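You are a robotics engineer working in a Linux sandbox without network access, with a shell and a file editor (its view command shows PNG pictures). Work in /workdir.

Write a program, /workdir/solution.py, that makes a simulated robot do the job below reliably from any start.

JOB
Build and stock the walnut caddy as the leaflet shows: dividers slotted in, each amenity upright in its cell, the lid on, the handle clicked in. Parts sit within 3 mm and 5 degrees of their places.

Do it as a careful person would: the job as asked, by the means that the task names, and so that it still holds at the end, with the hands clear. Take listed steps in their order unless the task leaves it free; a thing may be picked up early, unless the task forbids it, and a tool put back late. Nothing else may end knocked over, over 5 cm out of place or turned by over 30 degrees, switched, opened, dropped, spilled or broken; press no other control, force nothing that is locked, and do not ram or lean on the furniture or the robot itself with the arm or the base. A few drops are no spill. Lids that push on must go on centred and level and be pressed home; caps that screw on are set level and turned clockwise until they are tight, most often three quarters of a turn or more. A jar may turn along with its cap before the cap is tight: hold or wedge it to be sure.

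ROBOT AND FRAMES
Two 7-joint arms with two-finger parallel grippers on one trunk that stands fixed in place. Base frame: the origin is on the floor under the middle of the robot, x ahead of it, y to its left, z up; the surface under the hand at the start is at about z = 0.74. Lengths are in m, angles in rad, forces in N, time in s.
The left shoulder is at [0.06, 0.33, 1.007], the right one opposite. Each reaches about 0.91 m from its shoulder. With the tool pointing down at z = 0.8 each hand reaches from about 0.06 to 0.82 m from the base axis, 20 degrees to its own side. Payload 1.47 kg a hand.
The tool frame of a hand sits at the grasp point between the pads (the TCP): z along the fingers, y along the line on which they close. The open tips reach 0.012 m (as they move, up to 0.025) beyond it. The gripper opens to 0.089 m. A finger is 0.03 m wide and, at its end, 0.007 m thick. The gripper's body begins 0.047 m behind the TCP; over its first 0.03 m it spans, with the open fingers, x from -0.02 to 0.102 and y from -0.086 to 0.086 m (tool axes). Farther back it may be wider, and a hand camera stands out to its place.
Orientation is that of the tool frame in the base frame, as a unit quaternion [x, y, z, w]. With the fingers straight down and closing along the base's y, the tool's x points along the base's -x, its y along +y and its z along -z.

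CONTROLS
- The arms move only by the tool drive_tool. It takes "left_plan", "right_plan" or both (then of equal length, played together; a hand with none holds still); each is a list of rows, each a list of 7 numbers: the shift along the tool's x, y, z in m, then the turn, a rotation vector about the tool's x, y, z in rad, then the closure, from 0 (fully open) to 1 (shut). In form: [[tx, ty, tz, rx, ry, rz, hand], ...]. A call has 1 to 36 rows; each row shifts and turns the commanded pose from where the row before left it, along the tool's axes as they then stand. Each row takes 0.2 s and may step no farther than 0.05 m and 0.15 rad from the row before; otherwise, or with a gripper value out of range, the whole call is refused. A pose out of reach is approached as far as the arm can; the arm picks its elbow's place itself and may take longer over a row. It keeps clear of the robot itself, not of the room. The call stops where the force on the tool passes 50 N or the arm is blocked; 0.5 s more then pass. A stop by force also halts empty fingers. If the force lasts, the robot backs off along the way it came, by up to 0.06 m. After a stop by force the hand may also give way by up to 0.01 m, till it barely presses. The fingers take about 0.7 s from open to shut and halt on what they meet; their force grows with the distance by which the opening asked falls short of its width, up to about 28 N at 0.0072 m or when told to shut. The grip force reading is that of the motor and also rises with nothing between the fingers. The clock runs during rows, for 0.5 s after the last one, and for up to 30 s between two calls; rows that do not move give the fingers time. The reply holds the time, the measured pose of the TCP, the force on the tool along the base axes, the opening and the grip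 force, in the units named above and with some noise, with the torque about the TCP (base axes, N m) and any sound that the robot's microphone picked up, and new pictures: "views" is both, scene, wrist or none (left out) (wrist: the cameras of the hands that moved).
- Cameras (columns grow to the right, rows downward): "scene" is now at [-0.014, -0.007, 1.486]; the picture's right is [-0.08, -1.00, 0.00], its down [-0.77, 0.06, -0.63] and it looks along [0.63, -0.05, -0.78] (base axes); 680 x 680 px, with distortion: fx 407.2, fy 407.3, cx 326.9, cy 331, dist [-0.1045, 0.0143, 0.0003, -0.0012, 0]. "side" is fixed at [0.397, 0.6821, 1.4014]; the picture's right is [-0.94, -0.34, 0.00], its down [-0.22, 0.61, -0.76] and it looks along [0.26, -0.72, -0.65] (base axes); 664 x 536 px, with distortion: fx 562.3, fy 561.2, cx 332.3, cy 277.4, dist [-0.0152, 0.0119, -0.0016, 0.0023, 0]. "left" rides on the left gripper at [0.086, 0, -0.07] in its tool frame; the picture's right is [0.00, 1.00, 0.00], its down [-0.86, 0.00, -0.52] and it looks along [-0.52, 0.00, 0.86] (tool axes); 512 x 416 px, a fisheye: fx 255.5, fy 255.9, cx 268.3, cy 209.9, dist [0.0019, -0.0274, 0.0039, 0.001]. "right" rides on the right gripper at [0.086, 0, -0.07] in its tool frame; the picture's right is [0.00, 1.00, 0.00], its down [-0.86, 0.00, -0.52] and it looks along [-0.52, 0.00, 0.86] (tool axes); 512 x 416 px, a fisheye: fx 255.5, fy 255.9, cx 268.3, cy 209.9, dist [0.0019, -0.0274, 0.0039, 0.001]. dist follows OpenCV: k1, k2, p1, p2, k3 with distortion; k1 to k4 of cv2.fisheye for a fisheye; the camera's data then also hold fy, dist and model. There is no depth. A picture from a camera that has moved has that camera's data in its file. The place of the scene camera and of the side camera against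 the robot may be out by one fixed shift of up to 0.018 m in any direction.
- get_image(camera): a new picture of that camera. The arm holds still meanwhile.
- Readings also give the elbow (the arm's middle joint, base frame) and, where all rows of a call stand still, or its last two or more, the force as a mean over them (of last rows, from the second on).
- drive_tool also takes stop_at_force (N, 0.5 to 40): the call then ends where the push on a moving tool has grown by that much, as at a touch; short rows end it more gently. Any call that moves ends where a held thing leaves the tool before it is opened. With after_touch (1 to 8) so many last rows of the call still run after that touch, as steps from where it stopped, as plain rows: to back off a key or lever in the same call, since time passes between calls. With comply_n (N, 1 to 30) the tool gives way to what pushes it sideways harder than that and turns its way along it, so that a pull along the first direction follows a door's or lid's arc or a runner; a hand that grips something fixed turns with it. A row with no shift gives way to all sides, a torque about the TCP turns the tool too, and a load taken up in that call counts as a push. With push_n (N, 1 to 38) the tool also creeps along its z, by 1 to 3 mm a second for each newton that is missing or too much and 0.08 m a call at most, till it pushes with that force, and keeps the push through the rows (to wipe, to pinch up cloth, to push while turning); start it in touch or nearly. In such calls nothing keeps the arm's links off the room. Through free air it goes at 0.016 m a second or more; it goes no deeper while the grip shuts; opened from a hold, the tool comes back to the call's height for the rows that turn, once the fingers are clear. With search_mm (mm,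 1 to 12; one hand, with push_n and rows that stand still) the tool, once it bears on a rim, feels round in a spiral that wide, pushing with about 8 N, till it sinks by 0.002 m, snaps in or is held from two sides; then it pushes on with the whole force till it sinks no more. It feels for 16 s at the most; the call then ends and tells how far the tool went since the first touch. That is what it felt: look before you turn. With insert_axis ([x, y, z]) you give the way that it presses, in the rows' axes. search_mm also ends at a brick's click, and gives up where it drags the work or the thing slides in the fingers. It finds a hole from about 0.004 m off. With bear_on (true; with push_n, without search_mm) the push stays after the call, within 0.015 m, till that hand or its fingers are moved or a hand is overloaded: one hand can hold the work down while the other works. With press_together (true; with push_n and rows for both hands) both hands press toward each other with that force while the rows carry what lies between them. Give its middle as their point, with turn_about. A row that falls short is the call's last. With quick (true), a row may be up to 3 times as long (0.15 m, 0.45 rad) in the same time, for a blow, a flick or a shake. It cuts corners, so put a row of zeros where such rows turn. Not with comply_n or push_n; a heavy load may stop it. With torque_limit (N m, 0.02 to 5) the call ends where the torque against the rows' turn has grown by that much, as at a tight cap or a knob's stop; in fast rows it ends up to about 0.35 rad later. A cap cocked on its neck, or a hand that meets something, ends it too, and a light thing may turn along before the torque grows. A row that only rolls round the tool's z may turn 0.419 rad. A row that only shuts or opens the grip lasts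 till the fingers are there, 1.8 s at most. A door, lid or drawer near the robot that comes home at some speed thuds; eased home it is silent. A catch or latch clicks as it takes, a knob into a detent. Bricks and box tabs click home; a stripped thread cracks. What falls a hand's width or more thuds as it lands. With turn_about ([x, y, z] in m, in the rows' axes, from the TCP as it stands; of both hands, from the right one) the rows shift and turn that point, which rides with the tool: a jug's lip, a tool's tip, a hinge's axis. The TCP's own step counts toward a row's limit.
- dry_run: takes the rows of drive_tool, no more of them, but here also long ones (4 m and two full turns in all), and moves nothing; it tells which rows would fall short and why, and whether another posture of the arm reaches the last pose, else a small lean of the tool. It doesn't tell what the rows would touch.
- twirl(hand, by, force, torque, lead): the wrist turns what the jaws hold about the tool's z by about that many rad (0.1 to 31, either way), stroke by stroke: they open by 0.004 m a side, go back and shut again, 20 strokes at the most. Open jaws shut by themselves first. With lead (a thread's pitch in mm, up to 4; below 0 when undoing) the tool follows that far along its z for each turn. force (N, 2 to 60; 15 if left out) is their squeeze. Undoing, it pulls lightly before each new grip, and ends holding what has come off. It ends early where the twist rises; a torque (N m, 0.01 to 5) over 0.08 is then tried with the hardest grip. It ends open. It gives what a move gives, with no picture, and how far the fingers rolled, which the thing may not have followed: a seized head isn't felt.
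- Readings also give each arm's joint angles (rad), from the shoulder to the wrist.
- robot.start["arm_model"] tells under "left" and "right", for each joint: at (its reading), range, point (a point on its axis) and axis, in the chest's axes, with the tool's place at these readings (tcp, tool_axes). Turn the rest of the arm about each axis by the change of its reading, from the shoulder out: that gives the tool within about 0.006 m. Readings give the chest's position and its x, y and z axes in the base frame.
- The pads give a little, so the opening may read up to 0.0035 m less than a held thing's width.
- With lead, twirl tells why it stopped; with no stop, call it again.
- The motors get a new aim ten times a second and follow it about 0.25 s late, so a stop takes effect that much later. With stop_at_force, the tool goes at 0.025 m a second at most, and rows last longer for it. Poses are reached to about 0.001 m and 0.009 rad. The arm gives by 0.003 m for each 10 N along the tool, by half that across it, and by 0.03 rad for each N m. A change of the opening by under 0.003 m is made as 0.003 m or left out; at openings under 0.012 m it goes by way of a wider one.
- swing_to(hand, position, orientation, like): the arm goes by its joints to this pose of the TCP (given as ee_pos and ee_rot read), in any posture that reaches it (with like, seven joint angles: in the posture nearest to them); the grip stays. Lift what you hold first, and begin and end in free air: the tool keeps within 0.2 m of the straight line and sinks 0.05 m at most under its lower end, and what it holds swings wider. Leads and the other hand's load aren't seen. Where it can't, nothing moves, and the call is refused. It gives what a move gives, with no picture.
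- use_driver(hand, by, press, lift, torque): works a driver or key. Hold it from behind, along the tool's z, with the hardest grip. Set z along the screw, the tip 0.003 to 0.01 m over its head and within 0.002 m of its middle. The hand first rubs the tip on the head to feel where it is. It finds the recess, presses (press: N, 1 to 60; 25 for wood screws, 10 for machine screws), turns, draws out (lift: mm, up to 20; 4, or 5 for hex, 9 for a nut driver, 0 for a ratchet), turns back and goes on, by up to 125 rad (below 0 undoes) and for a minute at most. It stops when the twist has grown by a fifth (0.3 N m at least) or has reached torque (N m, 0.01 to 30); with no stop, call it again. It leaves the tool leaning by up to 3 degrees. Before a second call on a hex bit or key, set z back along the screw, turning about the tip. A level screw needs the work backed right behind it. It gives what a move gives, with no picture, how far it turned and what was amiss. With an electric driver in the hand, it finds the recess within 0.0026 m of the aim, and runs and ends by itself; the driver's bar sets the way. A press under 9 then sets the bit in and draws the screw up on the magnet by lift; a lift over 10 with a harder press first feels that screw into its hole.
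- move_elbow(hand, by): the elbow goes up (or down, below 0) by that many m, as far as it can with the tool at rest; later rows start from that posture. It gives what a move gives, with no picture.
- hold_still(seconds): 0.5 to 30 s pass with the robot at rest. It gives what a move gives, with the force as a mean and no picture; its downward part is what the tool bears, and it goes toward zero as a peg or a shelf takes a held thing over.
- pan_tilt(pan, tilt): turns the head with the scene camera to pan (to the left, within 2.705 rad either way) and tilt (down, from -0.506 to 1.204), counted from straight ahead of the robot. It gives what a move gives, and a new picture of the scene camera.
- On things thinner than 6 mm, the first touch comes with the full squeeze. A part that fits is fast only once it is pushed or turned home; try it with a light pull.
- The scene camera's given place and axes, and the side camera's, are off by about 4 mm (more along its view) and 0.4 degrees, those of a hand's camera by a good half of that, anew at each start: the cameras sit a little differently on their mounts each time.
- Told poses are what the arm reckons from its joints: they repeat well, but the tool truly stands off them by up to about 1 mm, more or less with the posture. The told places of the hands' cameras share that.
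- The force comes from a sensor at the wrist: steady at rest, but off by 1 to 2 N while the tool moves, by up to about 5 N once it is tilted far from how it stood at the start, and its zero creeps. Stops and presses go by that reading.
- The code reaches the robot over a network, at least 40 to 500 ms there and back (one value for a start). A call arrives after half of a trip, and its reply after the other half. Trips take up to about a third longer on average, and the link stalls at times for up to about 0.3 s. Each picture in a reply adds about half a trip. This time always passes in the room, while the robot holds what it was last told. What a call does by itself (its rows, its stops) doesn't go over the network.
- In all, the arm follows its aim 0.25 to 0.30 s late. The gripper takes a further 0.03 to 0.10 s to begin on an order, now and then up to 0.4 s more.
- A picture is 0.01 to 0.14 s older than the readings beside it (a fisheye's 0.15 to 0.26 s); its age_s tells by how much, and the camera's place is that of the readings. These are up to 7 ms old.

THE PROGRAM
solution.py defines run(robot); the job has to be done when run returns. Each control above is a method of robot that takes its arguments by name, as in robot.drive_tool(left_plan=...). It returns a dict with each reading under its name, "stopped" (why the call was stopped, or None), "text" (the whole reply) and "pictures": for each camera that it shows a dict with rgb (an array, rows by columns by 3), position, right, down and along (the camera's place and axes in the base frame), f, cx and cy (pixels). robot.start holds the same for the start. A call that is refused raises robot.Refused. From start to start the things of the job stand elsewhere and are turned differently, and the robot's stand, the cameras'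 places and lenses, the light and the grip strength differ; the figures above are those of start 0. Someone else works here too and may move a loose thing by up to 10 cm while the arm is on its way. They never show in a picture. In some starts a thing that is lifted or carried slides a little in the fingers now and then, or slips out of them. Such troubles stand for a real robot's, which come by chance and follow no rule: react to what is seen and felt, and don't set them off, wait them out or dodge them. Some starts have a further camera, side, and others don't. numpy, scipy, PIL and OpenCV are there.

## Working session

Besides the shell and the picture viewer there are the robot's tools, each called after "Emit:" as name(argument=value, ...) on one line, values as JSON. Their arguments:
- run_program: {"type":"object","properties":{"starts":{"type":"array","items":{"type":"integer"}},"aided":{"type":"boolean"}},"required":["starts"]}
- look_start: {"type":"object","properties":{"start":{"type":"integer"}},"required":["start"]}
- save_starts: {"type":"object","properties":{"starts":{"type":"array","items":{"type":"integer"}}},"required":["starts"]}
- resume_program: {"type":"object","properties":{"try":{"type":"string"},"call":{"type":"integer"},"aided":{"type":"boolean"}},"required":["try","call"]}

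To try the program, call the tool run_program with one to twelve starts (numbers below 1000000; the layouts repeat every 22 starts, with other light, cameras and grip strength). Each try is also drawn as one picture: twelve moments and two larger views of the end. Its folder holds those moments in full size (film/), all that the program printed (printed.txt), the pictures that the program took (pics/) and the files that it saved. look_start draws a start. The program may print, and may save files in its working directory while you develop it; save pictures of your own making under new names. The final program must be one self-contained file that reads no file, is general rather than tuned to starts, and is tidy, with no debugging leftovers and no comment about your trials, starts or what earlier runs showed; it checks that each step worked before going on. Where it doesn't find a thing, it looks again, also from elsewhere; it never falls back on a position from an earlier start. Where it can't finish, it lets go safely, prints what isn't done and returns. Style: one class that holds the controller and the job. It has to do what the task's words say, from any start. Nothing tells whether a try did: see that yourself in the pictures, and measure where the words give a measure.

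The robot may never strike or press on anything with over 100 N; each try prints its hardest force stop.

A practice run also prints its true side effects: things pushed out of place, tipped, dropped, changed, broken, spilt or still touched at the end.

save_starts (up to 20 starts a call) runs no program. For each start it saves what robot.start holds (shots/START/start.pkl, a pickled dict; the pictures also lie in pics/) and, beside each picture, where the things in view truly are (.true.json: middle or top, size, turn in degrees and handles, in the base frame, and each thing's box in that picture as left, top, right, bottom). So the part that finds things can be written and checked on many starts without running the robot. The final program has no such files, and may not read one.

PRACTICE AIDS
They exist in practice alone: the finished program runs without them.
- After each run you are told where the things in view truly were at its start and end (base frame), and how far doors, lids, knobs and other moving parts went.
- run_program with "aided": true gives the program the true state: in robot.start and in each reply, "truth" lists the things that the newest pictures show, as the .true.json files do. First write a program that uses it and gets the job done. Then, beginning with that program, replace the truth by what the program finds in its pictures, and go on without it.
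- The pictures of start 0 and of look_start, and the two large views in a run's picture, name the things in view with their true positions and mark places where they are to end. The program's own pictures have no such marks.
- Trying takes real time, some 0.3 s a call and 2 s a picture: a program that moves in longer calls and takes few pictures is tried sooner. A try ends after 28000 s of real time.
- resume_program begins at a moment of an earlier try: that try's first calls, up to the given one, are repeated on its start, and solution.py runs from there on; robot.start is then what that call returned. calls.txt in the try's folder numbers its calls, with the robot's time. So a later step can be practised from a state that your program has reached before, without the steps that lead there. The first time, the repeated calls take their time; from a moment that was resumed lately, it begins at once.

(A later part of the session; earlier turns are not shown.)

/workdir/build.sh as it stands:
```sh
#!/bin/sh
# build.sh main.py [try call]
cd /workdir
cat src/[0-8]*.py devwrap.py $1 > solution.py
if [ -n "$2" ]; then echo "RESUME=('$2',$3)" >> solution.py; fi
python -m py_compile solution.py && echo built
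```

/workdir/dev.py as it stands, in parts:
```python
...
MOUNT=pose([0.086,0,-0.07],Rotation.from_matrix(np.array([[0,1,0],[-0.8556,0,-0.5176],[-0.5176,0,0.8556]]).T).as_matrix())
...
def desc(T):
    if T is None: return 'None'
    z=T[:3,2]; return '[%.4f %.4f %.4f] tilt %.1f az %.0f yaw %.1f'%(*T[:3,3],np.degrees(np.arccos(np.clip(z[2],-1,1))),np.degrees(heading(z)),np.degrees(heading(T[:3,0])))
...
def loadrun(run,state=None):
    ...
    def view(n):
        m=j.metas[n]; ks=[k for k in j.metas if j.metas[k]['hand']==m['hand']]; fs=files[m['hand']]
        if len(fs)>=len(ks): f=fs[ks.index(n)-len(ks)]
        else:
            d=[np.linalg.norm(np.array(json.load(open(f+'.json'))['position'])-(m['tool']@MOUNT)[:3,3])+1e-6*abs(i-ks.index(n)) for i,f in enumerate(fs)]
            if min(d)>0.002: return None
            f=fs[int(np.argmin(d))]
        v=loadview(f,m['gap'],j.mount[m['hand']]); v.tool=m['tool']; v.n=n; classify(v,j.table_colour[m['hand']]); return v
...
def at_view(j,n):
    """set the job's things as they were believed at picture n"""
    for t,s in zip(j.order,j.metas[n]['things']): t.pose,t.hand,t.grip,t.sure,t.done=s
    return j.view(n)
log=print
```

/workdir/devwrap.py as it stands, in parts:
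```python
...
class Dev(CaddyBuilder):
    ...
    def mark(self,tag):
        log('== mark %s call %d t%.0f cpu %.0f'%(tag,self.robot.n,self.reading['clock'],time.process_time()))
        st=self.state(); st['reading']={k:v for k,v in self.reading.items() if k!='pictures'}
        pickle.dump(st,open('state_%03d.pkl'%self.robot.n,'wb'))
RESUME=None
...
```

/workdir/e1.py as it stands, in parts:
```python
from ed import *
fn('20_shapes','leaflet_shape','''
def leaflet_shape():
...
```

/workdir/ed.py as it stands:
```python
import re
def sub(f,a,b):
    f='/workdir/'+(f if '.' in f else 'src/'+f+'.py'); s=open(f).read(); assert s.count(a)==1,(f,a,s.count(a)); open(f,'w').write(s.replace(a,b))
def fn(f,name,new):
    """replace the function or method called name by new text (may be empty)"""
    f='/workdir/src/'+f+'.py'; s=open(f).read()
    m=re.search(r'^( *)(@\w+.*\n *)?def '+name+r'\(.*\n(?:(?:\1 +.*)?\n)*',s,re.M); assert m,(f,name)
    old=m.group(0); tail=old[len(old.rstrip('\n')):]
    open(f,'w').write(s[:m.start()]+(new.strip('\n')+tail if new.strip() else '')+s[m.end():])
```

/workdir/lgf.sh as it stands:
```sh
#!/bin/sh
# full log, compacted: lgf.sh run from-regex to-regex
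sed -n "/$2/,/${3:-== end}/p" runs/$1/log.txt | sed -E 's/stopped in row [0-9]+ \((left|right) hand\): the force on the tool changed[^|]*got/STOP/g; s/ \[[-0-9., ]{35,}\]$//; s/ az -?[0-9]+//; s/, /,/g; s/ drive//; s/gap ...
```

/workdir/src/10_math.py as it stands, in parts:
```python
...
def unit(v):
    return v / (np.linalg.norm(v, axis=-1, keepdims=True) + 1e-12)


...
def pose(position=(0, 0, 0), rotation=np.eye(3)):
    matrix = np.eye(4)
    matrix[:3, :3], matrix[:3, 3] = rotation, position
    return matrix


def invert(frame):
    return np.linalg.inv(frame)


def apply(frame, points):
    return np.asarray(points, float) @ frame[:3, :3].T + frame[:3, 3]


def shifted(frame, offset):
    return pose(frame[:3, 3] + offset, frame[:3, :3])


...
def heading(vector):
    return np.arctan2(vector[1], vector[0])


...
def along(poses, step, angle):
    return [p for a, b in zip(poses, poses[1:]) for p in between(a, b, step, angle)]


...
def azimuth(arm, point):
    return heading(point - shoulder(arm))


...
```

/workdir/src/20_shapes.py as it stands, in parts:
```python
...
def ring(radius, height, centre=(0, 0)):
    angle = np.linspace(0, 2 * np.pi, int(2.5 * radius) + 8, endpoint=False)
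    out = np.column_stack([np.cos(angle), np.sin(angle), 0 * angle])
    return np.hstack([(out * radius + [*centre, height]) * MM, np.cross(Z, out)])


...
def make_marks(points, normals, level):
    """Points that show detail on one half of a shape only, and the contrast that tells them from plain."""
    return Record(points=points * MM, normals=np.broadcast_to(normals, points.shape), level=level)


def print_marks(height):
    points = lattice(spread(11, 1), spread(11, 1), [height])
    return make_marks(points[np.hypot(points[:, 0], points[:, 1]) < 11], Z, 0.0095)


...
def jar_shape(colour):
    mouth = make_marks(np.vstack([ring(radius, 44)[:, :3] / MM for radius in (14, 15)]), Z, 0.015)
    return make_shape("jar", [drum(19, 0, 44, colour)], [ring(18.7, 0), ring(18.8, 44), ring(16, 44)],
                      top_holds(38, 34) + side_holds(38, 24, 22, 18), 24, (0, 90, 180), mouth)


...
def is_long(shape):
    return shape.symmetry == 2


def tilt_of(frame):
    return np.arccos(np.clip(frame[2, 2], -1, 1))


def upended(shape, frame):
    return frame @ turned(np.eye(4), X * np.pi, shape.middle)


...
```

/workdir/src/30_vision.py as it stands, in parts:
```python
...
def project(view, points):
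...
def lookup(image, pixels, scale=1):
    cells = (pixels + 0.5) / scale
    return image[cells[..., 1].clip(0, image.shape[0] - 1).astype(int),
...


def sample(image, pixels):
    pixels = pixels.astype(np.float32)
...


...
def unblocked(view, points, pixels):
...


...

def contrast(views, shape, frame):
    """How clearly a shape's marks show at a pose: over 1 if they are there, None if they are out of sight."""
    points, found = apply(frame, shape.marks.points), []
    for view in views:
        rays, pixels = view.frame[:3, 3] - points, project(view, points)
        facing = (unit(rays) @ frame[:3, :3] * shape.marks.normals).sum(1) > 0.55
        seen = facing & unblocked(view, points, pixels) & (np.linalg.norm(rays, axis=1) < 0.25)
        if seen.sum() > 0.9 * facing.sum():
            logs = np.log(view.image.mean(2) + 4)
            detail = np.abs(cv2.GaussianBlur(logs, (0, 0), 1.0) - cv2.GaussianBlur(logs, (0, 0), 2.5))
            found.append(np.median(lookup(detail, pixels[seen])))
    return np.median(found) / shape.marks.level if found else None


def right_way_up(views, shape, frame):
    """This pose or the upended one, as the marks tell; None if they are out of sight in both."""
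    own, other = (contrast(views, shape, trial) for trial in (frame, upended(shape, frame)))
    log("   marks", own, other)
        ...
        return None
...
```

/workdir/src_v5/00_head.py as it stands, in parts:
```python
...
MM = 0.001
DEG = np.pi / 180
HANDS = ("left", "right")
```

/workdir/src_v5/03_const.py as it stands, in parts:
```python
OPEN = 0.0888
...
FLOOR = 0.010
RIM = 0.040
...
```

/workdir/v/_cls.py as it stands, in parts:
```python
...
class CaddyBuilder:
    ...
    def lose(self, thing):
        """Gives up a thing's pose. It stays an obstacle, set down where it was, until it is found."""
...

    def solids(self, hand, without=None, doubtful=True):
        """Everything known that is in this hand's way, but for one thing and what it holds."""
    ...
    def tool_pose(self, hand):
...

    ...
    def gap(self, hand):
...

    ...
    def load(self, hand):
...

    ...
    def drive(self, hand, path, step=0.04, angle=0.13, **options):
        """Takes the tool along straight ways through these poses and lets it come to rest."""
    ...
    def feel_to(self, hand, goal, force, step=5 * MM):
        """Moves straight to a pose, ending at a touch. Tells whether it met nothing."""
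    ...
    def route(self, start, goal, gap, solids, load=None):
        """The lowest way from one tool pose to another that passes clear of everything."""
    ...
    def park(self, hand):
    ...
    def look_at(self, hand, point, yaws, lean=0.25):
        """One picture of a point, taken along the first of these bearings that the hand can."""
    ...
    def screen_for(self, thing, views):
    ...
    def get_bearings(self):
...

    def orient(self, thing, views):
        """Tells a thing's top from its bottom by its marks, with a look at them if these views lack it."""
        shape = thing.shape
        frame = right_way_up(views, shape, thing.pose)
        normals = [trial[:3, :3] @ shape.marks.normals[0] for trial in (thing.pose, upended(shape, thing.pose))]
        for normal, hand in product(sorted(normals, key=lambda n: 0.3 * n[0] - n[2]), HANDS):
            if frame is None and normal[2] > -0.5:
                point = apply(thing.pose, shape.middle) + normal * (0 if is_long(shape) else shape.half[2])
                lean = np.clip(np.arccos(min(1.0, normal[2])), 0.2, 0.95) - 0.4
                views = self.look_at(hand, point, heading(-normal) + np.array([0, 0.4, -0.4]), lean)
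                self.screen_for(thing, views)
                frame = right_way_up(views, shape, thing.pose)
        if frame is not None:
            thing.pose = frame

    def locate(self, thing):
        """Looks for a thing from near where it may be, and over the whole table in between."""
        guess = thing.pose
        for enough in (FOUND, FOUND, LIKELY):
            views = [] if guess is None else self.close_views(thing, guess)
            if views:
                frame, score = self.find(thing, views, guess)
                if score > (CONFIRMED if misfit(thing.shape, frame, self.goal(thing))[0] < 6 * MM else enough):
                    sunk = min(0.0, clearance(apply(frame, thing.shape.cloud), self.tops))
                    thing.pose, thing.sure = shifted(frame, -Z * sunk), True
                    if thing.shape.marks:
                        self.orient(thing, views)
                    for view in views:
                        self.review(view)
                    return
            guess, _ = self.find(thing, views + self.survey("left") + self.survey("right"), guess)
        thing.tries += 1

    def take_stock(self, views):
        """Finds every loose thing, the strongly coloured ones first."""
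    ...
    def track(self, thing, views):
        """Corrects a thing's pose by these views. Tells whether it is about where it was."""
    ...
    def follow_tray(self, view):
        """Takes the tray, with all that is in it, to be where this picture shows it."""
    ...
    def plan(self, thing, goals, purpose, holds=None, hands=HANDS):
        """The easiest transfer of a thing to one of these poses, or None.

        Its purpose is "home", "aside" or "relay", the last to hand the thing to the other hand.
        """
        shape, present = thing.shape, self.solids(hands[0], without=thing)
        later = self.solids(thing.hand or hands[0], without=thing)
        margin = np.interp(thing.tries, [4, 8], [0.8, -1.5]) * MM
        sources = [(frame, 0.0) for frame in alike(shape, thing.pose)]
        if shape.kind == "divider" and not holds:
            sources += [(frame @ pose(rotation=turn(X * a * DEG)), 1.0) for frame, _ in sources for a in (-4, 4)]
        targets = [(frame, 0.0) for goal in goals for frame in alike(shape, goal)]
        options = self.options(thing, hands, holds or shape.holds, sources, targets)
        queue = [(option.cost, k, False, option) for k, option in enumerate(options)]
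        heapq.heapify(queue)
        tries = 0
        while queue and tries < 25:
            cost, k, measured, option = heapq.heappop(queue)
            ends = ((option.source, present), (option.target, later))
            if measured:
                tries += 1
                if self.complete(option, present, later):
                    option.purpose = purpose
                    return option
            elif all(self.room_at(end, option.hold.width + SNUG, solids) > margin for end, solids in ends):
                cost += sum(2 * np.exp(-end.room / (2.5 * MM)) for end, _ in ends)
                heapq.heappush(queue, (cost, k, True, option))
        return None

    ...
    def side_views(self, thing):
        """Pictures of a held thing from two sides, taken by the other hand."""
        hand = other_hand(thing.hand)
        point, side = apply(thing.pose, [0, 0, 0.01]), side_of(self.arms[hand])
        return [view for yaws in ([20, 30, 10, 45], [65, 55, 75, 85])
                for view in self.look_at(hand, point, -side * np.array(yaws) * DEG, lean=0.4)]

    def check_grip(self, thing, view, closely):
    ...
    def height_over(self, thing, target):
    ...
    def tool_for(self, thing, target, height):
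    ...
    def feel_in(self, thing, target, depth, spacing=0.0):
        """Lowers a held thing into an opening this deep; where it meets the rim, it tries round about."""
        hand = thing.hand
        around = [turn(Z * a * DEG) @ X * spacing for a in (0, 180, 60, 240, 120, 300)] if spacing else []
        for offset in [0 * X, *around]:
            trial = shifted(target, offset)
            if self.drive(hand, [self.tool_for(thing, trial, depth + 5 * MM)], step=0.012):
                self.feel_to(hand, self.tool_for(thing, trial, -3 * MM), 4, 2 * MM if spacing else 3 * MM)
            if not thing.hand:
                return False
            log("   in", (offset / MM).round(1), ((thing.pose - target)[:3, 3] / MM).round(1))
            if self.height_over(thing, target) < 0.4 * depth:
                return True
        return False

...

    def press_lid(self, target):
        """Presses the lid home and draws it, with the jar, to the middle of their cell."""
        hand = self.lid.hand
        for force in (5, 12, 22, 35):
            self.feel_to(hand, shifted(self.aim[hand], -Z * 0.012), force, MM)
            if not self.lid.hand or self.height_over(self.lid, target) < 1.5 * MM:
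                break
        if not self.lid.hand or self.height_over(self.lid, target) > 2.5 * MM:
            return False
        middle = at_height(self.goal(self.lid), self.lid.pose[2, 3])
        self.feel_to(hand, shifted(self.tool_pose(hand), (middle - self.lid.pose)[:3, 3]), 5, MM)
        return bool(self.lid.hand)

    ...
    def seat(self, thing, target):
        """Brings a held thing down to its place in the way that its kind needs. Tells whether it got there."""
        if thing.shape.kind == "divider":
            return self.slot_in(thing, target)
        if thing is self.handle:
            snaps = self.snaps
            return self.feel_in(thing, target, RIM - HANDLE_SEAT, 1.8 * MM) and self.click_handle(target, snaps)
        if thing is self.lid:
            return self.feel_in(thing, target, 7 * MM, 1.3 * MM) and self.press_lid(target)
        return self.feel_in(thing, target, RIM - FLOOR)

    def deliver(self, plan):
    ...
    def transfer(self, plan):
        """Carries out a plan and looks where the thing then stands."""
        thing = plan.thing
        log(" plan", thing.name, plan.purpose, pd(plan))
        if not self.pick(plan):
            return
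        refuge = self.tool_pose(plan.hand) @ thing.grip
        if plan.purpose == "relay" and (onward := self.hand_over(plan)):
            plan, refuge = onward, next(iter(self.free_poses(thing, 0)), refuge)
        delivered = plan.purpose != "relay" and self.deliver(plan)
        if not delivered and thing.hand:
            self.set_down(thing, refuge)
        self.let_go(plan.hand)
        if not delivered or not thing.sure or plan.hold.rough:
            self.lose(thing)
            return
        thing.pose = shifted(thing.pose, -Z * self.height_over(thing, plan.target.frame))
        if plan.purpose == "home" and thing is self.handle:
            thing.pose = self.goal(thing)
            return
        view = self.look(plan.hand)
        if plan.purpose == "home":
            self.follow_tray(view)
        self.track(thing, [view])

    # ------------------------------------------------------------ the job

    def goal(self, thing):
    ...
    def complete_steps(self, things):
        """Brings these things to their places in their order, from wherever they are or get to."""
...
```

```bash
cd /workdir && N=14 W=135 ./lgf.sh 020_start45 'mark stock' 'mark long' ; cat > t3.py <<'E'
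from dev import *
import dev, collections
dev.log=lambda *a:None
def raw(view,shape,frame):
    points=apply(frame,shape.marks.points)
    rays, pixels = view.frame[:3, 3] - points, project(view, points)
    f=(unit(rays) @ frame[:3, :3] * shape.marks.normals).sum(1)
    facing = f > 0.55
    seen = facing & unblocked(view, points, pixels)
    if not seen.sum() > 0.9 * facing.sum(): return None
    logs = np.log(view.image.mean(2) + 4)
    detail = (cv2.GaussianBlur(logs, (0, 0), 1.0) - cv2.GaussianBlur(logs, (0, 0), 2.5))
    d=lookup(detail,pixels[seen])
    return np.linalg.norm(rays,axis=1).mean(), f[seen].mean(), np.median(np.abs(d)), -np.median(d)
R=[]
for r in (45,56,57,58,61,63):
  j=loadrun('020_start%d'%r)
  for n in sorted(j.metas):
    if r==56 and n>470: break
    at_view(j,n); v=None
    m=j.metas[n]; eye=(m['tool']@MOUNT)
    for t in j.amenities[4:]:
      if t.pose is None or t.hand or not t.sure or (t is j.jar and (j.lid.done or j.lid.hand)): continue
      d=eye[:3,3]-apply(t.pose,t.shape.middle)
      if np.linalg.norm(d)>0.35 or unit(-d)@eye[:3,2]<0.6: continue
      v=v or j.view(n); j.screen_for(t,[v])
      for up,fr in ((1,t.pose),(0,upended(t.shape,t.pose))):
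        x=raw(v,t.shape,fr)
        if x: R.append((r,n,t.name,t.shape.kind,up,tilt_of(t.pose)>1,*x))
pickle.dump(R,open('v/marks.pkl','wb'))
E
time python t3.py; cat > t2.py <<'E'
import pickle,numpy as np
R=pickle.load(open('v/marks.pkl','rb'))
for kind in ('carton','pot','jar'):
  for lo,hi in ((0,.15),(.15,.2),(.2,.25),(.25,.3),(.3,.35)):
    S=[x for x in R if x[3]==kind and not x[5] and lo<x[6]<hi and not(kind=='jar' and x[0]==56)]
    if S: print(kind,lo,hi,len(S),np.percentile([x[8]*100 for x in S],[0,2,10,50,90]).round(2))
for x in R:
  if x[5] or (x[3]=='jar' and x[0]==56): print(x[0],x[1],x[2],x[4],int(x[5]),*np.round([x[6],x[7],x[8]*100,x[9]*100],2),end=' | ')
E
python t2.py
```

```text
== mark stock call 54 t98 cpu 67
   misfit long divider 145.9 0.2
 plan long divider home r (sl0 w2.0 r15.2)>(sl0 w2.1 r12.7) c0.1 g22
  #55 t134 r [0.6783,-0.0615,0.8576] e[0.5 -1.0 0.0|-5 4 -1] F [-0.1,-0.1,-0.3] T [0.02,-0.02,0.01] 0.026 0.0
   track long divider [0.6806 -0.0656 0.7600] tilt 0.2 yaw 90.0 1.05 moved [ 2.6 -5.1  0. ]
   misfit long divider 149.0 0.2
 plan long divider home r (sl0 w2.0 r17.6)>(sl0 w2.1 r12.7) c0.1 g22
  #57 t137 r [0.6808,-0.0667,0.8578] e[0.4 -1.1 0.2|-5 4 1] F [-0.1,-0.3,-0.5] T [0.05,-0.01,0.0] 0.026 0.2
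   track long divider [0.6809 -0.0660 0.7600] tilt 0.1 yaw 89.9 1.09 moved [ 0.3 -0.4 -0. ]
  #59 t140 r [0.6818,-0.0676,0.8274] e[1.0 -1.6 -0.2|-5 4 2] F [-0.4,-0.5,-0.5] T [0.08,-0.06,0.01] 0.0255 0.0
  #60 t142 r [0.6814,-0.0673,0.7977] e[0.5 -1.3 0.1|-5 4 2] F [-0.4,-0.1,-0.3] T [0.02,-0.07,0.0] 0.026 0.0
  #61 t144 r [0.6814,-0.0673,0.7976] e[0.5 -1.3 0.0|-5 4 2] F [-0.5,-0.3,-0.2] T [0.05,-0.06,-0.01] 0.0039 25.8
   grip 0.0039 25.8 [-0.5 -0.3 -0.2] [ 0.5437 -1.287   0.0047]
  #62 t146 r [0.6814,-0.0673,0.8454] e[0.5 -1.3 -0.2|-5 4 2] F [0.2,-0.4,-0.4] T [0.07,0.02,0.01] 0.0039 26.0
carton 0 0.15 101 [ 1.24  2.44  2.67  4.55 11.64]
carton 0.15 0.2 408 [ 0.53  2.15  3.62  7.18 15.41]
carton 0.2 0.25 207 [ 0.97  1.96  2.95  6.61 16.16]
carton 0.25 0.3 66 [ 2.    2.06  2.77  5.34 11.43]
carton 0.3 0.35 17 [1.84 2.05 2.67 5.38 6.95]
pot 0 0.15 1 [2.39 2.39 2.39 2.39 2.39]
pot 0.15 0.2 356 [1.1  1.39 1.92 2.73 4.04]
pot 0.2 0.25 138 [0.73 1.27 2.22 2.95 4.03]
pot 0.25 0.3 99 [1.36 1.87 2.37 3.13 4.2 ]
pot 0.3 0.35 41 [0.93 1.85 2.46 3.32 4.06]
jar 0.15 0.2 59 [ 4.54  4.69  7.16 11.37 13.23]
jar 0.2 0.25 38 [ 7.22  7.3   8.61 11.32 14.11]
jar 0.25 0.3 21 [ 6.75  6.94  8.93 11.96 16.67]
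jar 0.3 0.35 4 [5.87 5.98 6.42 8.15 9.14]
56 74 cream jar 1 1 0.25 0.81 3.04 2.66 | 56 78 cream jar 1 1 0.2 0.75 2.67 1.91 | 56 86 cream jar 1 1 0.28 0.61 5.09 4.33 | 56 88 cream jar 1 1 0.23 0.63 2.55 2.45 | 56 93 face scrub 1 1 0.19 0.83 3.08 0.56 | 56 259 face scrub 0 1 0.31 0.65 2.09 1.77 | 56 305 face scrub 0 1 0.27 0.57 2.67 1.5 | 56 376 cream jar 1 0 0.16 0.86 1.7 -1.7 | 56 387 cream jar 1 0 0.16 0.86 2.95 -2.95 | 56 391 face scrub 1 1 0.13 0.77 3.24 0.8 | 56 412 cream jar 1 0 0.22 0.6 10.54 -10.54 | 56 418 cream jar 1 0 0.23 0.63 11.52 -11.52 | 56 428 cream jar 1 0 0.16 0.88 3.38 -3.38 | 56 433 cream jar 1 0 0.16 0.88 2.62 -2.62 | 56 435 cream jar 1 0 0.19 0.66 8.29 -8.29 | 56 441 cream jar 1 0 0.18 0.94 3.35 -3.35 | 56 447 cream jar 1 0 0.15 0.92 1.92 -1.92 | 56 449 cream jar 1 0 0.18 0.8 4.62 -4.62 | 56 451 cream jar 1 0 0.15 0.94 1.59 -1.59 | 56 455 cream jar 1 0 0.18 0.8 5.32 -5.32 | 56 457 cream jar 1 0 0.25 0.58 11.09 -11.09 | 57 65 face scrub 0 1 0.21 0.84 3.07 -0.27 | 57 310 face scrub 0 1 0.26 0.57 2.08 1.31 | 57 317 face scrub 0 1 0.24 0.56 1.35 0.46 | 57 319 face scrub 0 1 0.26 0.7 2.63 1.92 | 57 323 face scrub 0 1 0.26 0.57 1.53 1.0 | 57 350 face scrub 0 1 0.3 0.68 2.21 1.32 | 61 81 body butter 0 1 0.2 0.84 2.21 0.13 | 61 227 shoe sponge 1 1 0.32 0.7 3.08 1.22 | 61 253 shoe sponge 1 1 0.31 0.74 2.43 -0.73 | 61 376 body butter 0 1 0.25 0.61 1.45 0.41 | 63 70 face scrub 1 1 0.2 0.84 3.29 0.18 | 63 263 face scrub 0 1 0.27 0.59 1.63 0.84 | 
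real	1m25.559s
user	1m20.914s
sys	0m4.401s
```

```bash
cd /workdir && cat > t3.py <<'E'
from dev import *
import dev, collections
dev.log=lambda *a:None
def wts(P,s):
    W=np.exp(-0.5*((P[:,None]-P)**2).sum(2)/s**2); return W/W.sum(1,keepdims=True)
PM=print_marks(0).points; W=wts(PM,2.5*MM)
JP=np.vstack([ring(r,44)[:,:3] for r in (14,15)])
def raw(view,P,frame,nrm):
    points=apply(frame,P)
    rays, pixels = view.frame[:3, 3] - points, project(view, points)
    f=(unit(rays) @ frame[:3, :3] * nrm).sum(1)
    if f.min()<0.45 or unblocked(view, points, pixels).mean()<0.95: return None
    logs = np.log(view.image.mean(2) + 4); fine=cv2.GaussianBlur(logs, (0, 0), 1.0)
    d=lookup(fine - cv2.GaussianBlur(logs, (0, 0), 2.5),pixels)
    v=sample(fine,pixels[None])[0]
    e=v-W@v if len(P)==len(PM) else d
    return np.linalg.norm(rays,axis=1).mean(), f.mean(), np.median(np.abs(d)), -np.median(d), np.median(np.abs(e))
R=[]
for r in (45,56,57,58,61,63):
  j=loadrun('020_start%d'%r)
  for n in sorted(j.metas):
    if r==56 and n>470: break
    at_view(j,n); v=None
    m=j.metas[n]; eye=(m['tool']@MOUNT)
    for t in j.amenities[4:]:
      if t.pose is None or t.hand or not t.sure or (t is j.jar and (j.lid.done or j.lid.hand)): continue
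      d=eye[:3,3]-apply(t.pose,t.shape.middle)
      if np.linalg.norm(d)>0.37 or unit(-d)@eye[:3,2]<0.6: continue
      v=v or j.view(n); j.screen_for(t,[v])
      for up,fr in ((1,t.pose),(0,upended(t.shape,t.pose))):
        x=raw(v,t.shape.marks.points,fr,Z)
        if x: R.append((r,n,t.name,t.shape.kind,up,tilt_of(t.pose)>1,*x))
        if t is j.jar and r==56:
          x=raw(v,PM+Z*0.044,fr,Z)
          if x: R.append((r,n,'plain','plain',up,tilt_of(t.pose)>1,*x))
pickle.dump(R,open('v/marks.pkl','wb'))
E
time python t3.py; cat > t2.py <<'E'
import pickle,numpy as np
R=pickle.load(open('v/marks.pkl','rb'))
plain=lambda x:x[3]=='plain' or (x[0]==61 and x[2]=='shoe sponge' and 220<x[1]<312 and x[4]==1)
for kind,c in (('carton',10),('pot',10),('jar',9)):
  for lo,hi in ((0,.2),(.2,.25),(.25,.3),(.3,.35)):
    S=[x for x in R if x[3]==kind and not x[5] and lo<x[6]<hi and not(kind=='jar' and x[0]==56) and not plain(x)]
    if S: print(kind,lo,hi,len(S),np.percentile([x[c]*100 for x in S],[0,2,10,50,90]).round(2))
for x in R:
  if (x[5] and x[3]!='jar') or plain(x) or (x[0]==61 and x[2]=='shoe sponge' and x[1]<350): print(x[0],x[1],x[2][:5],x[4],int(x[5]),*np.round([x[6],x[7],x[8]*100,x[10]*100],2),end=' | ')
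E
python t2.py; grep -E 'shoe sponge|^  #.*grip' runs/020_start61/log.txt | grep -n plan; grep -A1 'plan shoe' runs/020_start61/log.txt | cut -c1-50
```

```text
carton 0 0.2 504 [ 1.38  3.72  5.68 10.58 23.02]
carton 0.2 0.25 257 [ 1.66  2.22  3.25  7.71 19.46]
carton 0.25 0.3 83 [ 2.08  2.19  2.65  4.68 12.51]
carton 0.3 0.35 54 [1.51 1.62 1.79 3.44 7.96]
pot 0 0.2 357 [2.15 2.69 3.48 4.33 6.46]
pot 0.2 0.25 141 [1.99 2.27 2.98 3.86 4.95]
pot 0.25 0.3 118 [1.09 1.38 1.99 3.17 5.17]
pot 0.3 0.35 70 [0.86 0.98 1.33 2.35 3.2 ]
jar 0 0.2 59 [ 2.42  3.73  6.93 10.06 13.22]
jar 0.2 0.25 38 [ 4.63  5.04  6.2   9.26 11.47]
jar 0.25 0.3 21 [-16.87 -11.2   -1.22   3.79   8.01]
jar 0.3 0.35 8 [-1.9  -1.84 -1.6   3.16  5.47]
56 74 plain 1 1 0.25 0.81 0.65 0.6 | 56 78 plain 1 1 0.2 0.75 0.56 0.77 | 56 86 plain 1 1 0.28 0.61 0.85 0.78 | 56 88 plain 1 1 0.23 0.63 0.66 0.85 | 56 93 face  1 1 0.19 0.83 3.08 4.8 | 56 259 face  0 1 0.31 0.65 2.09 0.86 | 56 305 face  0 1 0.27 0.57 2.67 1.54 | 56 319 face  0 1 0.35 0.68 3.1 1.53 | 56 333 face  0 1 0.3 0.5 3.35 1.22 | 56 372 plain 1 0 0.13 0.49 0.44 1.09 | 56 376 plain 1 0 0.16 0.86 0.28 0.57 | 56 387 plain 1 0 0.16 0.86 0.25 0.49 | 56 391 face  1 1 0.13 0.77 3.24 6.92 | 56 412 plain 1 0 0.22 0.6 0.44 0.29 | 56 418 plain 1 0 0.23 0.63 0.43 0.33 | 56 428 plain 1 0 0.16 0.88 0.2 0.42 | 56 433 plain 1 0 0.16 0.88 0.23 0.4 | 56 435 plain 1 0 0.19 0.66 0.3 0.32 | 56 441 plain 1 0 0.18 0.94 0.36 0.94 | 56 447 plain 1 0 0.15 0.92 0.26 0.68 | 56 449 plain 1 0 0.18 0.8 0.25 0.33 | 56 451 plain 1 0 0.15 0.94 0.28 0.58 | 56 455 plain 1 0 0.18 0.8 0.29 0.45 | 56 457 plain 1 0 0.25 0.58 0.5 0.32 | 57 65 face  0 1 0.21 0.84 3.07 4.44 | 57 310 face  0 1 0.26 0.57 2.1 1.13 | 57 317 face  0 1 0.24 0.55 1.33 0.77 | 57 319 face  0 1 0.26 0.7 2.63 1.28 | 57 323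 face  0 1 0.26 0.56 1.67 0.97 | 57 350 face  0 1 0.3 0.68 2.21 1.06 | 61 81 body  0 1 0.2 0.84 2.21 3.54 | 61 227 shoe  1 1 0.32 0.7 3.08 1.49 | 61 253 shoe  1 1 0.31 0.74 2.43 1.76 | 61 284 shoe  1 0 0.17 0.86 0.53 0.83 | 61 320 shoe  1 0 0.17 0.85 14.47 21.32 | 61 332 shoe  1 0 0.17 0.86 13.93 21.56 | 61 340 shoe  1 0 0.14 0.97 16.2 30.24 | 61 346 shoe  1 0 0.15 0.97 16.6 30.26 | 63 70 face  1 1 0.2 0.84 3.29 4.69 | 63 263 face  0 1 0.27 0.59 1.63 0.8 | 4: plan shoe sponge aside r (sl45 w3.5 r5.0)>(sl45 w3.1 r19.1) c3.0 g22
8: plan shoe sponge home l (sl0 w1.9 r30.0)>(sl0 w2.0 r1.1) c0.1 g22
11: plan shoe sponge aside r (sl45 w1.9 r21.1)>(sl45 w2.0 r5.0) c2.9 g22
15: plan shoe sponge aside l (sl45 w2.0 r4.9)>(sl45 w1.9 r19.1) c2.9 g22
19: plan shoe sponge home r (sl0 w2.0 r30.0)>(sl0 w2.3 r1.1) c0.2 g22
 plan shoe sponge aside r (sl45 w3.5 r5.0)>(sl45 w
  #265 t688 drive r [0.4558, 0.0376, 1.0301] e[0.2
--
 plan shoe sponge home l (sl0 w1.9 r30.0)>(sl0 w2.
  #280 t730 drive r [0.3266, 0.0624, 1.0305] e[-0.
--
 plan shoe sponge aside r (sl45 w1.9 r21.1)>(sl45 
  #285 t744 drive l [0.3199, 0.0502, 1.0301] e[0.1
--
 plan shoe sponge aside l (sl45 w2.0 r4.9)>(sl45 w
  #301 t782 drive r [0.3206, -0.0256, 1.0298] e[-0
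--
 plan shoe sponge home r (sl0 w2.0 r30.0)>(sl0 w2.
  #317 t820 drive l [0.3076, -0.0079, 1.0305] e[0.
real	1m29.807s
user	1m26.042s
sys	0m3.723s
```

```bash
cd /workdir && python - <<'E'
from ed import *
sub('20_shapes','for radius in (14, 15)]), Z, 0.015)','for radius in (14, 15)]), Z, 0.028)')
fn('30_vision','contrast','''
def contrast(views, shape, frame):
    """How clearly a shape's marks show at a pose: over 1 if they are there, None if they are out of sight.

    The jar's mark is the shade just inside its rim.
    """
    points, found = apply(frame, shape.marks.points), []
    for view in views:
        rays, pixels = view.frame[:3, 3] - points, project(view, points)
        facing = (unit(rays) @ frame[:3, :3] * shape.marks.normals).sum(1) > 0.65
        seen = facing & unblocked(view, points, pixels) & (np.linalg.norm(rays, axis=1) < 0.26)
        if seen.sum() > max(0.9 * facing.sum(), 0.4 * len(points)):
            logs = np.log(view.image.mean(2) + 4)
            shade = lookup(cv2.GaussianBlur(logs, (0, 0), 2.5) - cv2.GaussianBlur(logs, (0, 0), 1.0), pixels[seen])
            found.append(np.median(shade if shape.kind == "jar" else np.abs(shade)))
    return np.median(found) / shape.marks.level if found else None
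''')
fn('55_look','orient','''
    def orient(self, thing, views):
        """Tells a thing's top from its bottom by its marks, with a look at each side that these views lack."""
        shape = thing.shape
        if not shape.marks or (is_long(shape) and tilt_of(thing.pose) < 20 * DEG):
            return
        for frame, hand in product((thing.pose, upended(shape, thing.pose)), HANDS):
            normal = frame[:3, :3] @ shape.marks.normals[0]
            if normal[2] > -0.5 and contrast(views, shape, frame) is None:
                point = apply(frame, shape.middle) + normal * (0 if is_long(shape) else shape.half[2])
                lean = np.clip(np.arccos(min(1.0, normal[2])), 0.2, 0.95) - 0.4
                bearing = heading(-normal) if normal[2] < 0.9 else azimuth(self.arms[hand], point)
                views = views + self.look_at(hand, point, bearing + np.array([0, 0.4, -0.4]), lean)
                self.screen_for(thing, views)
        frame = right_way_up(views, shape, thing.pose)
        if frame is not None:
            thing.pose = frame
''')
sub('55_look','''                    if thing.shape.marks:
                        self.orient(thing, views)
''','''                    self.orient(thing, views)
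''')
sub('65_carry','''        if plan.purpose == "home":
            self.follow_tray(view)
        self.track(thing, [view])
''','''        if plan.purpose == "home":
            self.follow_tray(view)
        if self.track(thing, [view]) and plan.purpose == "aside" and tilt_of(thing.pose) < 20 * DEG:
            self.orient(thing, [view])
''')
sub('65_carry','''        return [view for yaws in ([20, 30, 10, 45], [65, 55, 75, 85])
                for view in self.look_at(hand, point, -side * np.array(yaws) * DEG, lean=0.4)]
''','''        views = [view for yaws in ([20, 30, 10, 45], [65, 55, 75, 85])
                 for view in self.look_at(hand, point, -side * np.array(yaws) * DEG, lean=0.4)]
        self.park(hand)
        return views
''')
sub('60_plan','np.interp(thing.tries, [4, 8], [0.8, -1.5])','np.interp(thing.tries, [3, 7], [0, -1.5])')
sub('65_carry','''                self.feel_to(hand, self.tool_for(thing, trial, -3 * MM), 4, 2 * MM if spacing else 3 * MM)
''','''                lag = (self.aim[hand] - self.tool_pose(hand))[:3, 3] * [0.7, 0.7, 0]
                self.feel_to(hand, shifted(self.tool_for(thing, trial, -3 * MM), lag), 4, (2 if spacing else 3) * MM)
''')
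fn('65_carry','press_lid','''
    def centre(self, thing):
        """Slides a held thing that has come to rest to the middle of its cell. Tells whether it is still held."""
        offset = (self.goal(thing) - thing.pose)[:3, 3] * [1, 1, 0]
        if np.linalg.norm(offset) > 0.8 * MM:
            self.feel_to(thing.hand, shifted(self.tool_pose(thing.hand), offset), 5, MM)
        return bool(thing.hand)

    def press_lid(self, target):
        """Presses the lid down until it is home."""
        hand = self.lid.hand
        for force in (5, 12, 22, 35):
            self.feel_to(hand, shifted(self.aim[hand], -Z * 0.012), force, MM)
            if not self.lid.hand or self.height_over(self.lid, target) < 1.5 * MM:
                break
        return bool(self.lid.hand) and self.height_over(self.lid, target) < 2.5 * MM
''')
sub('65_carry','''and self.press_lid(target)
        return self.feel_in(thing, target, RIM - FLOOR)
''','''and self.press_lid(target) and self.centre(thing)
        return self.feel_in(thing, target, RIM - FLOOR) and self.centre(thing)
''')
E
cat m5.py m6.py m7.py | head -70; sed -n '/plan long divider/,$p' runs/019_start30/log.txt | head -0; grep -n -B3 -A3 'left the tool' runs/019_start30/log.txt runs/019_start35/log.txt | cut -c1-190
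```

```text
def main(j):
    for t in j.things:
        for k in ('spot','width'): vars(t).setdefault(k,None)
        t.shape.squeeze=0
    say('t',time.time())
    for t,g in zip(j.amenities[4:8],(35.5,35,34.5,34)):
        t.shape.squeeze=g*MM
        p=j.plan(t,[t.pose]); p.direct=False; h=p.hand
        ok=j.pick(t,p); say(t.name,g,ok,j.gap(h),j.reading[h+'_finger_force'])
        if ok:
            j.drive(h,[shifted(j.aim[h],Z*0.04)],step=0.012); say('  up',j.gap(h),j.reading[h+'_finger_force'],j.force(h))
            j.sight_load(t,[j.look(h)])
            j.set_down(t,p.target.frame); j.let_go(h)
    j.mark('cartons')
    t=j.lid; h=None
    p=j.plan(t,[j.goal(t)]); p.direct=False; h=p.hand; log(pd(p))
    j.track(j.jar,j.close_views(j.jar.pose[:3,3]))
    p=j.plan(t,[j.goal(t)]); p.direct=False; h=p.hand; log(pd(p))
    if j.pick(t,p):
        j.carry(t,p.target.frame); v=j.look(h); j.sight_load(t,[v])
        j.set_down(t,p.target.frame); say('lid',(t.pose-p.target.frame)[:3,3]*1000)
        for f in (8,16):
            j.feel_to(h,shifted(j.aim[h],-Z*0.012),f,2*MM); say('lid',f,(t.pose-p.target.frame)[:3,3]*1000,j.force(h))
        j.let_go(h); j.look(h)
        j.set_gap(h,0); top=j.goal(t)[2,3]+0.027
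        g=at_height(j.aim[h],top+fingertip(0))
        j.drive(h,[shifted(g,Z*0.012)],step=0.012)
        for f in (3,20,36):
            j.feel_to(h,shifted(g,-Z*0.016),f,1.5*MM); say('press',f,(j.tool_pose(h)-g)[:3,3]*1000,j.force(h))
        j.drive(h,[shifted(g,Z*0.05)],step=0.012); j.look(h)
    j.mark('lid')
    t=j.handle; p=j.plan(t,[j.goal(t)]); h=p.hand; log(pd(p))
    if j.pick(t,p):
        j.sight_load(t,[j.look(h)])
        j.carry(t,p.target.frame); v=j.look(h); j.follow_tray(v); j.sight_load(t,[v])
        s=j.side_view(t); j.sight_load(t,s); t.grip=j.sight_load(t,s+[v]); j.target=p.target.frame
        j.mark('handle')
    say('t',time.time())
def main(j):
    t=j.handle; h=t.hand
    T=min(alike(t.shape,j.tray.pose@t.place),key=lambda f:np.linalg.norm(f-j.target))
    def rep(tag,ok): say(tag,ok,'z',round((t.pose[2,3]-T[2,3])*1000,1),'xy',((t.pose-T)[:2,3]*1000).round(1),j.force(h),j.reading[h+'_ft_torque'],[l for l in j.reading['text'].split('\n') if 'heard' in l])
    for dx,dy in ((0,0),(0,1.5),(0,-1.5),(1.5,0),(-1.5,0),(2.5,0),(0,-2.5),(0,0)):
        F=shifted(T,np.array([dx,dy,0])*MM)
        j.drive(h,[j.tool_for(t,F,0.037)],step=0.01)
        ok=j.feel_to(h,j.tool_for(t,F,0.022),3,1.5*MM); rep((dx,dy),ok)
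    for f in (4,8,14,20,26,32,38):
        ok=j.feel_to(h,j.tool_for(t,T,-0.002-f*0.0005),f,1.5*MM); rep(f,ok)
        if 'heard' in j.reading['text']: break
    j.look(h); s=j.look('right'); j.sight_load(t,[s])
    ok=j.feel_to(h,shifted(j.aim[h],-Z*0.015),25,1.5*MM); rep('again',ok)
    ok=j.feel_to(h,shifted(j.aim[h],Z*0.006),4,1*MM); rep('pull',ok)
    j.look('right')
    j.feel_to(h,shifted(j.aim[h],-Z*0.01),3,1*MM); rep('back',ok)
    j.let_go(h); j.look('right'); j.look(h)
def main(j):
    def click():
        hand=j.handle.hand
        for force in (14,26,38):
            axis=(-j.aim[hand][2,:3]).tolist()
            j.play(hand,[[0]*6]*10,push_n=force,insert_axis=axis)
            log(j.reading['text'])
            j.aim[hand]=j.tool_pose(hand)
            if 'snap' in j.reading['text']: break
        j.reading.update(j.robot.hold_still(seconds=0.5))
        j.play(hand,[[0]*6]*3)
        fast = not j.feel_to(hand, shifted(j.aim[hand], Z * 5 * MM), 3, MM)
        log('fast',fast)
        return True
    j.click_handle=click
runs/019_start30/log.txt-59-  #58 t142 drive r [0.6805, -0.0143, 0.7909] e[0.2 0.3 1.4|2 0 -1] F [0.2, 0.6, 0.2] T [-0.08, 0.03, 0.0] gap 0.0259 0.1   
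runs/019_start30/log.txt-60-  #59 t144 drive r [0.6805, -0.0144, 0.791] e[0.2 0.2 1.5|2 0 -1] F [0.2, 0.5, 0.2] T [-0.06, 0.03, 0.0] gap 0.004 26.3   
runs/019_start30/log.txt-61-   grip 0.004 26.3 [0.2 0.5 0.2]
runs/019_start30/log.txt:62:  #60 t146 drive r [0.6802, -0.0146, 0.8449] e[-0.1 -0.0 -4.6|0 2 -1] F [0.3, 0.5, 0.0] T [-0.07, 0.04, -0.01] gap 0.0 22.3 stopped in row 6 (right hand): the hel
runs/019_start30/log.txt-63-  #61 t149 drive r [0.6802, -0.0153, 0.9051] e[0.0 -0.7 0.2|1 -1 -0] F [0.0, 0.1, 0.3] T [-0.01, 0.01, -0.01] gap 0.0 22.4   
runs/019_start30/log.txt-64-  #62 t153 drive r [0.6597, -0.0163, 0.8876] e[-0.1 -0.1 0.2|-3 1 -2] F [-0.2, 0.5, 0.5] T [-0.07, 0.0, -0.03] gap 0.0889 0.0   
runs/019_start30/log.txt-65-  #64 t157 drive r [0.6695, 0.0023, 0.8872] e[-0.2 -0.5 -0.2|3 -1 -3] F [0.3, 0.7, 0.6] T [-0.08, 0.05, -0.02] gap 0.0889 0.1   
--
runs/019_start35/log.txt-191-  #154 t347 drive l [0.6049, 0.3444, 0.7893] e[0.2 0.1 -0.4|-5 1 3] F [-0.7, 0.9, 0.0] T [0.0, -0.07, 0.04] gap 0.0041 25.5   
runs/019_start35/log.txt-192-   grip 0.0041 25.5 [-0.7  0.9  0. ]
runs/019_start35/log.txt-193-  #155 t350 drive l [0.6046, 0.3443, 0.8497] e[-0.1 -0.0 -0.0|-5 1 3] F [-0.4, 0.3, -0.3] T [-0.03, -0.04, 0.0] gap 0.0041 26.2   
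runs/019_start35/log.txt:194:  #156 t352 drive l [0.5716, 0.1708, 0.8494] e[12.4 64.7 -0.3|4 -4 -0] F [-0.2, 0.4, 0.0] T [-0.05, -0.03, 0.01] gap 0.0 22.9 stopped in row 8 (left hand): the h
runs/019_start35/log.txt-195-  #157 t354 drive l [0.5717, 0.1711, 0.9089] e[0.1 0.3 -0.5|-2 2 0] F [-0.4, 0.3, -0.1] T [-0.03, -0.06, 0.0] gap 0.0 22.8   
runs/019_start35/log.txt-196-  #158 t361 drive l [0.5515, 0.1684, 0.8871] e[0.4 -0.5 -0.3|-0 1 -2] F [-0.4, 0.6, 0.0] T [-0.06, -0.04, -0.02] gap 0.0888 0.1   
runs/019_start35/log.txt-197-  #160 t364 drive l [0.5649, 0.152, 0.8872] e[0.8 0.2 -0.2|-2 -1 -2] F [0.0, 1.4, 0.1] T [-0.19, 0.01, -0.01] gap 0.0888 0.0   
--
runs/019_start35/log.txt-431-  #311 t695 drive l [0.5491, -0.3293, 0.7745] e[-0.6 -0.8 3.8|-2 3 3] F [0.1, -2.9, -0.2] T [0.25, 0.02, 0.03] gap 0.0601 0.0   
runs/019_start35/log.txt-432-  #312 t697 drive l [0.5491, -0.3293, 0.7746] e[-0.6 -0.8 3.9|-2 3 3] F [0.1, -2.9, -0.3] T [0.23, 0.03, 0.01] gap 0.0351 28.3   
runs/019_start35/log.txt-433-   grip 0.0351 28.3 [ 0.1 -2.9 -0.3]
runs/019_start35/log.txt:434:  #313 t699 drive l [0.5489, -0.3286, 0.8298] e[-0.8 -0.1 -0.9|-2 3 3] F [0.0, -3.0, -0.6] T [0.2, 0.0, 0.01] gap 0.0 23.1 stopped in row 6 (left hand): the held
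runs/019_start35/log.txt-435-  #314 t701 drive l [0.5483, -0.3284, 0.89] e[-0.6 0.2 0.2|0 0 0] F [0.1, -3.1, -0.3] T [0.23, 0.0, 0.02] gap 0.0 22.7   
runs/019_start35/log.txt-436-  #315 t704 drive l [0.382, -0.1034, 1.0296] e[0.2 0.1 -0.4|0 0 0] F [0.1, -2.8, -0.3] T [0.22, 0.01, 0.01] gap 0.0 22.6   
runs/019_start35/log.txt-437-  #316 t707 swing l [0.4, 0.4209, 1.0304]  F [0.1, 0.1, 0.7] T [0.01, 0.03, 0.0] gap 0.0 22.5   
```

```bash
cd /workdir && cat > drop.py <<'E'
import random
def dropper(j,chance,kinds=None):
    rng=random.Random(int(abs(j.tray.pose[0,3])*1e9)); orig=j.carry; dropped=[]
    def carry(thing,goal):
        if any(t is thing for t in dropped) or (kinds and thing.shape.kind not in kinds): return orig(thing,goal)
        dropped.append(thing)
        if rng.random()>chance: return orig(thing,goal)
        hand,end=thing.hand,goal@invert(thing.grip)
        way=j.route(j.aim[hand],end,j.gap(hand),j.solids(hand),apply(thing.grip,thing.shape.cloud))
        if way is None: return False
        if rng.random()<0.35: poses=[way[0],*along(way[:2],0.012,0.13)]
        else:
            if not j.drive(hand,way[1:2],step=0.012): return False
            poses=[way[1],*along(way[1:3],0.025,0.1)]
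        k=rng.randrange(min(2,len(poses)-2),len(poses)-1); poses=poses[:k+3]
        moves=[invert(a)@b for a,b in zip(poses,poses[1:])]
        shut=float(np.clip(1-j.asked_gap[hand]/OPEN,0,1)); wide=1-(thing.width+0.008)/OPEN
        rows=[[*map(float,m[:3,3]),*map(float,Rotation.from_matrix(m[:3,:3]).as_rotvec()),shut if i<k else wide] for i,m in enumerate(moves)]+[[0]*6+[wide]]*2
        j.reading.update(j.robot.drive_tool(**{hand+'_plan':rows[-36:]})); j.asked_gap[hand]=thing.width+0.008
        j.aim[hand]=j.tool_pose(hand); thing.pose=j.aim[hand]@thing.grip
        log(' DROP',thing.name,desc(thing.pose)); j.lose(thing)
        return False
    j.carry=carry
def truth_of(j,t):
    return [(x['centre'],x['tilt'],x['yaw']) for x in j.reading.get('truth') or [] if x['name'].startswith(t.name)]
E
cat drop.py > m8.py; cat >> m8.py <<'E'
def main(j):
    if not RESUME:
        j.take_stock(j.get_bearings()); j.mark('stock')
        dropper(j,0.6)
    j.complete_steps(j.dividers)
    for h in HANDS: j.park(h)
    print('done',[t.tries for t in j.dividers])
E
./build.sh m8.py
```

```text
built
```

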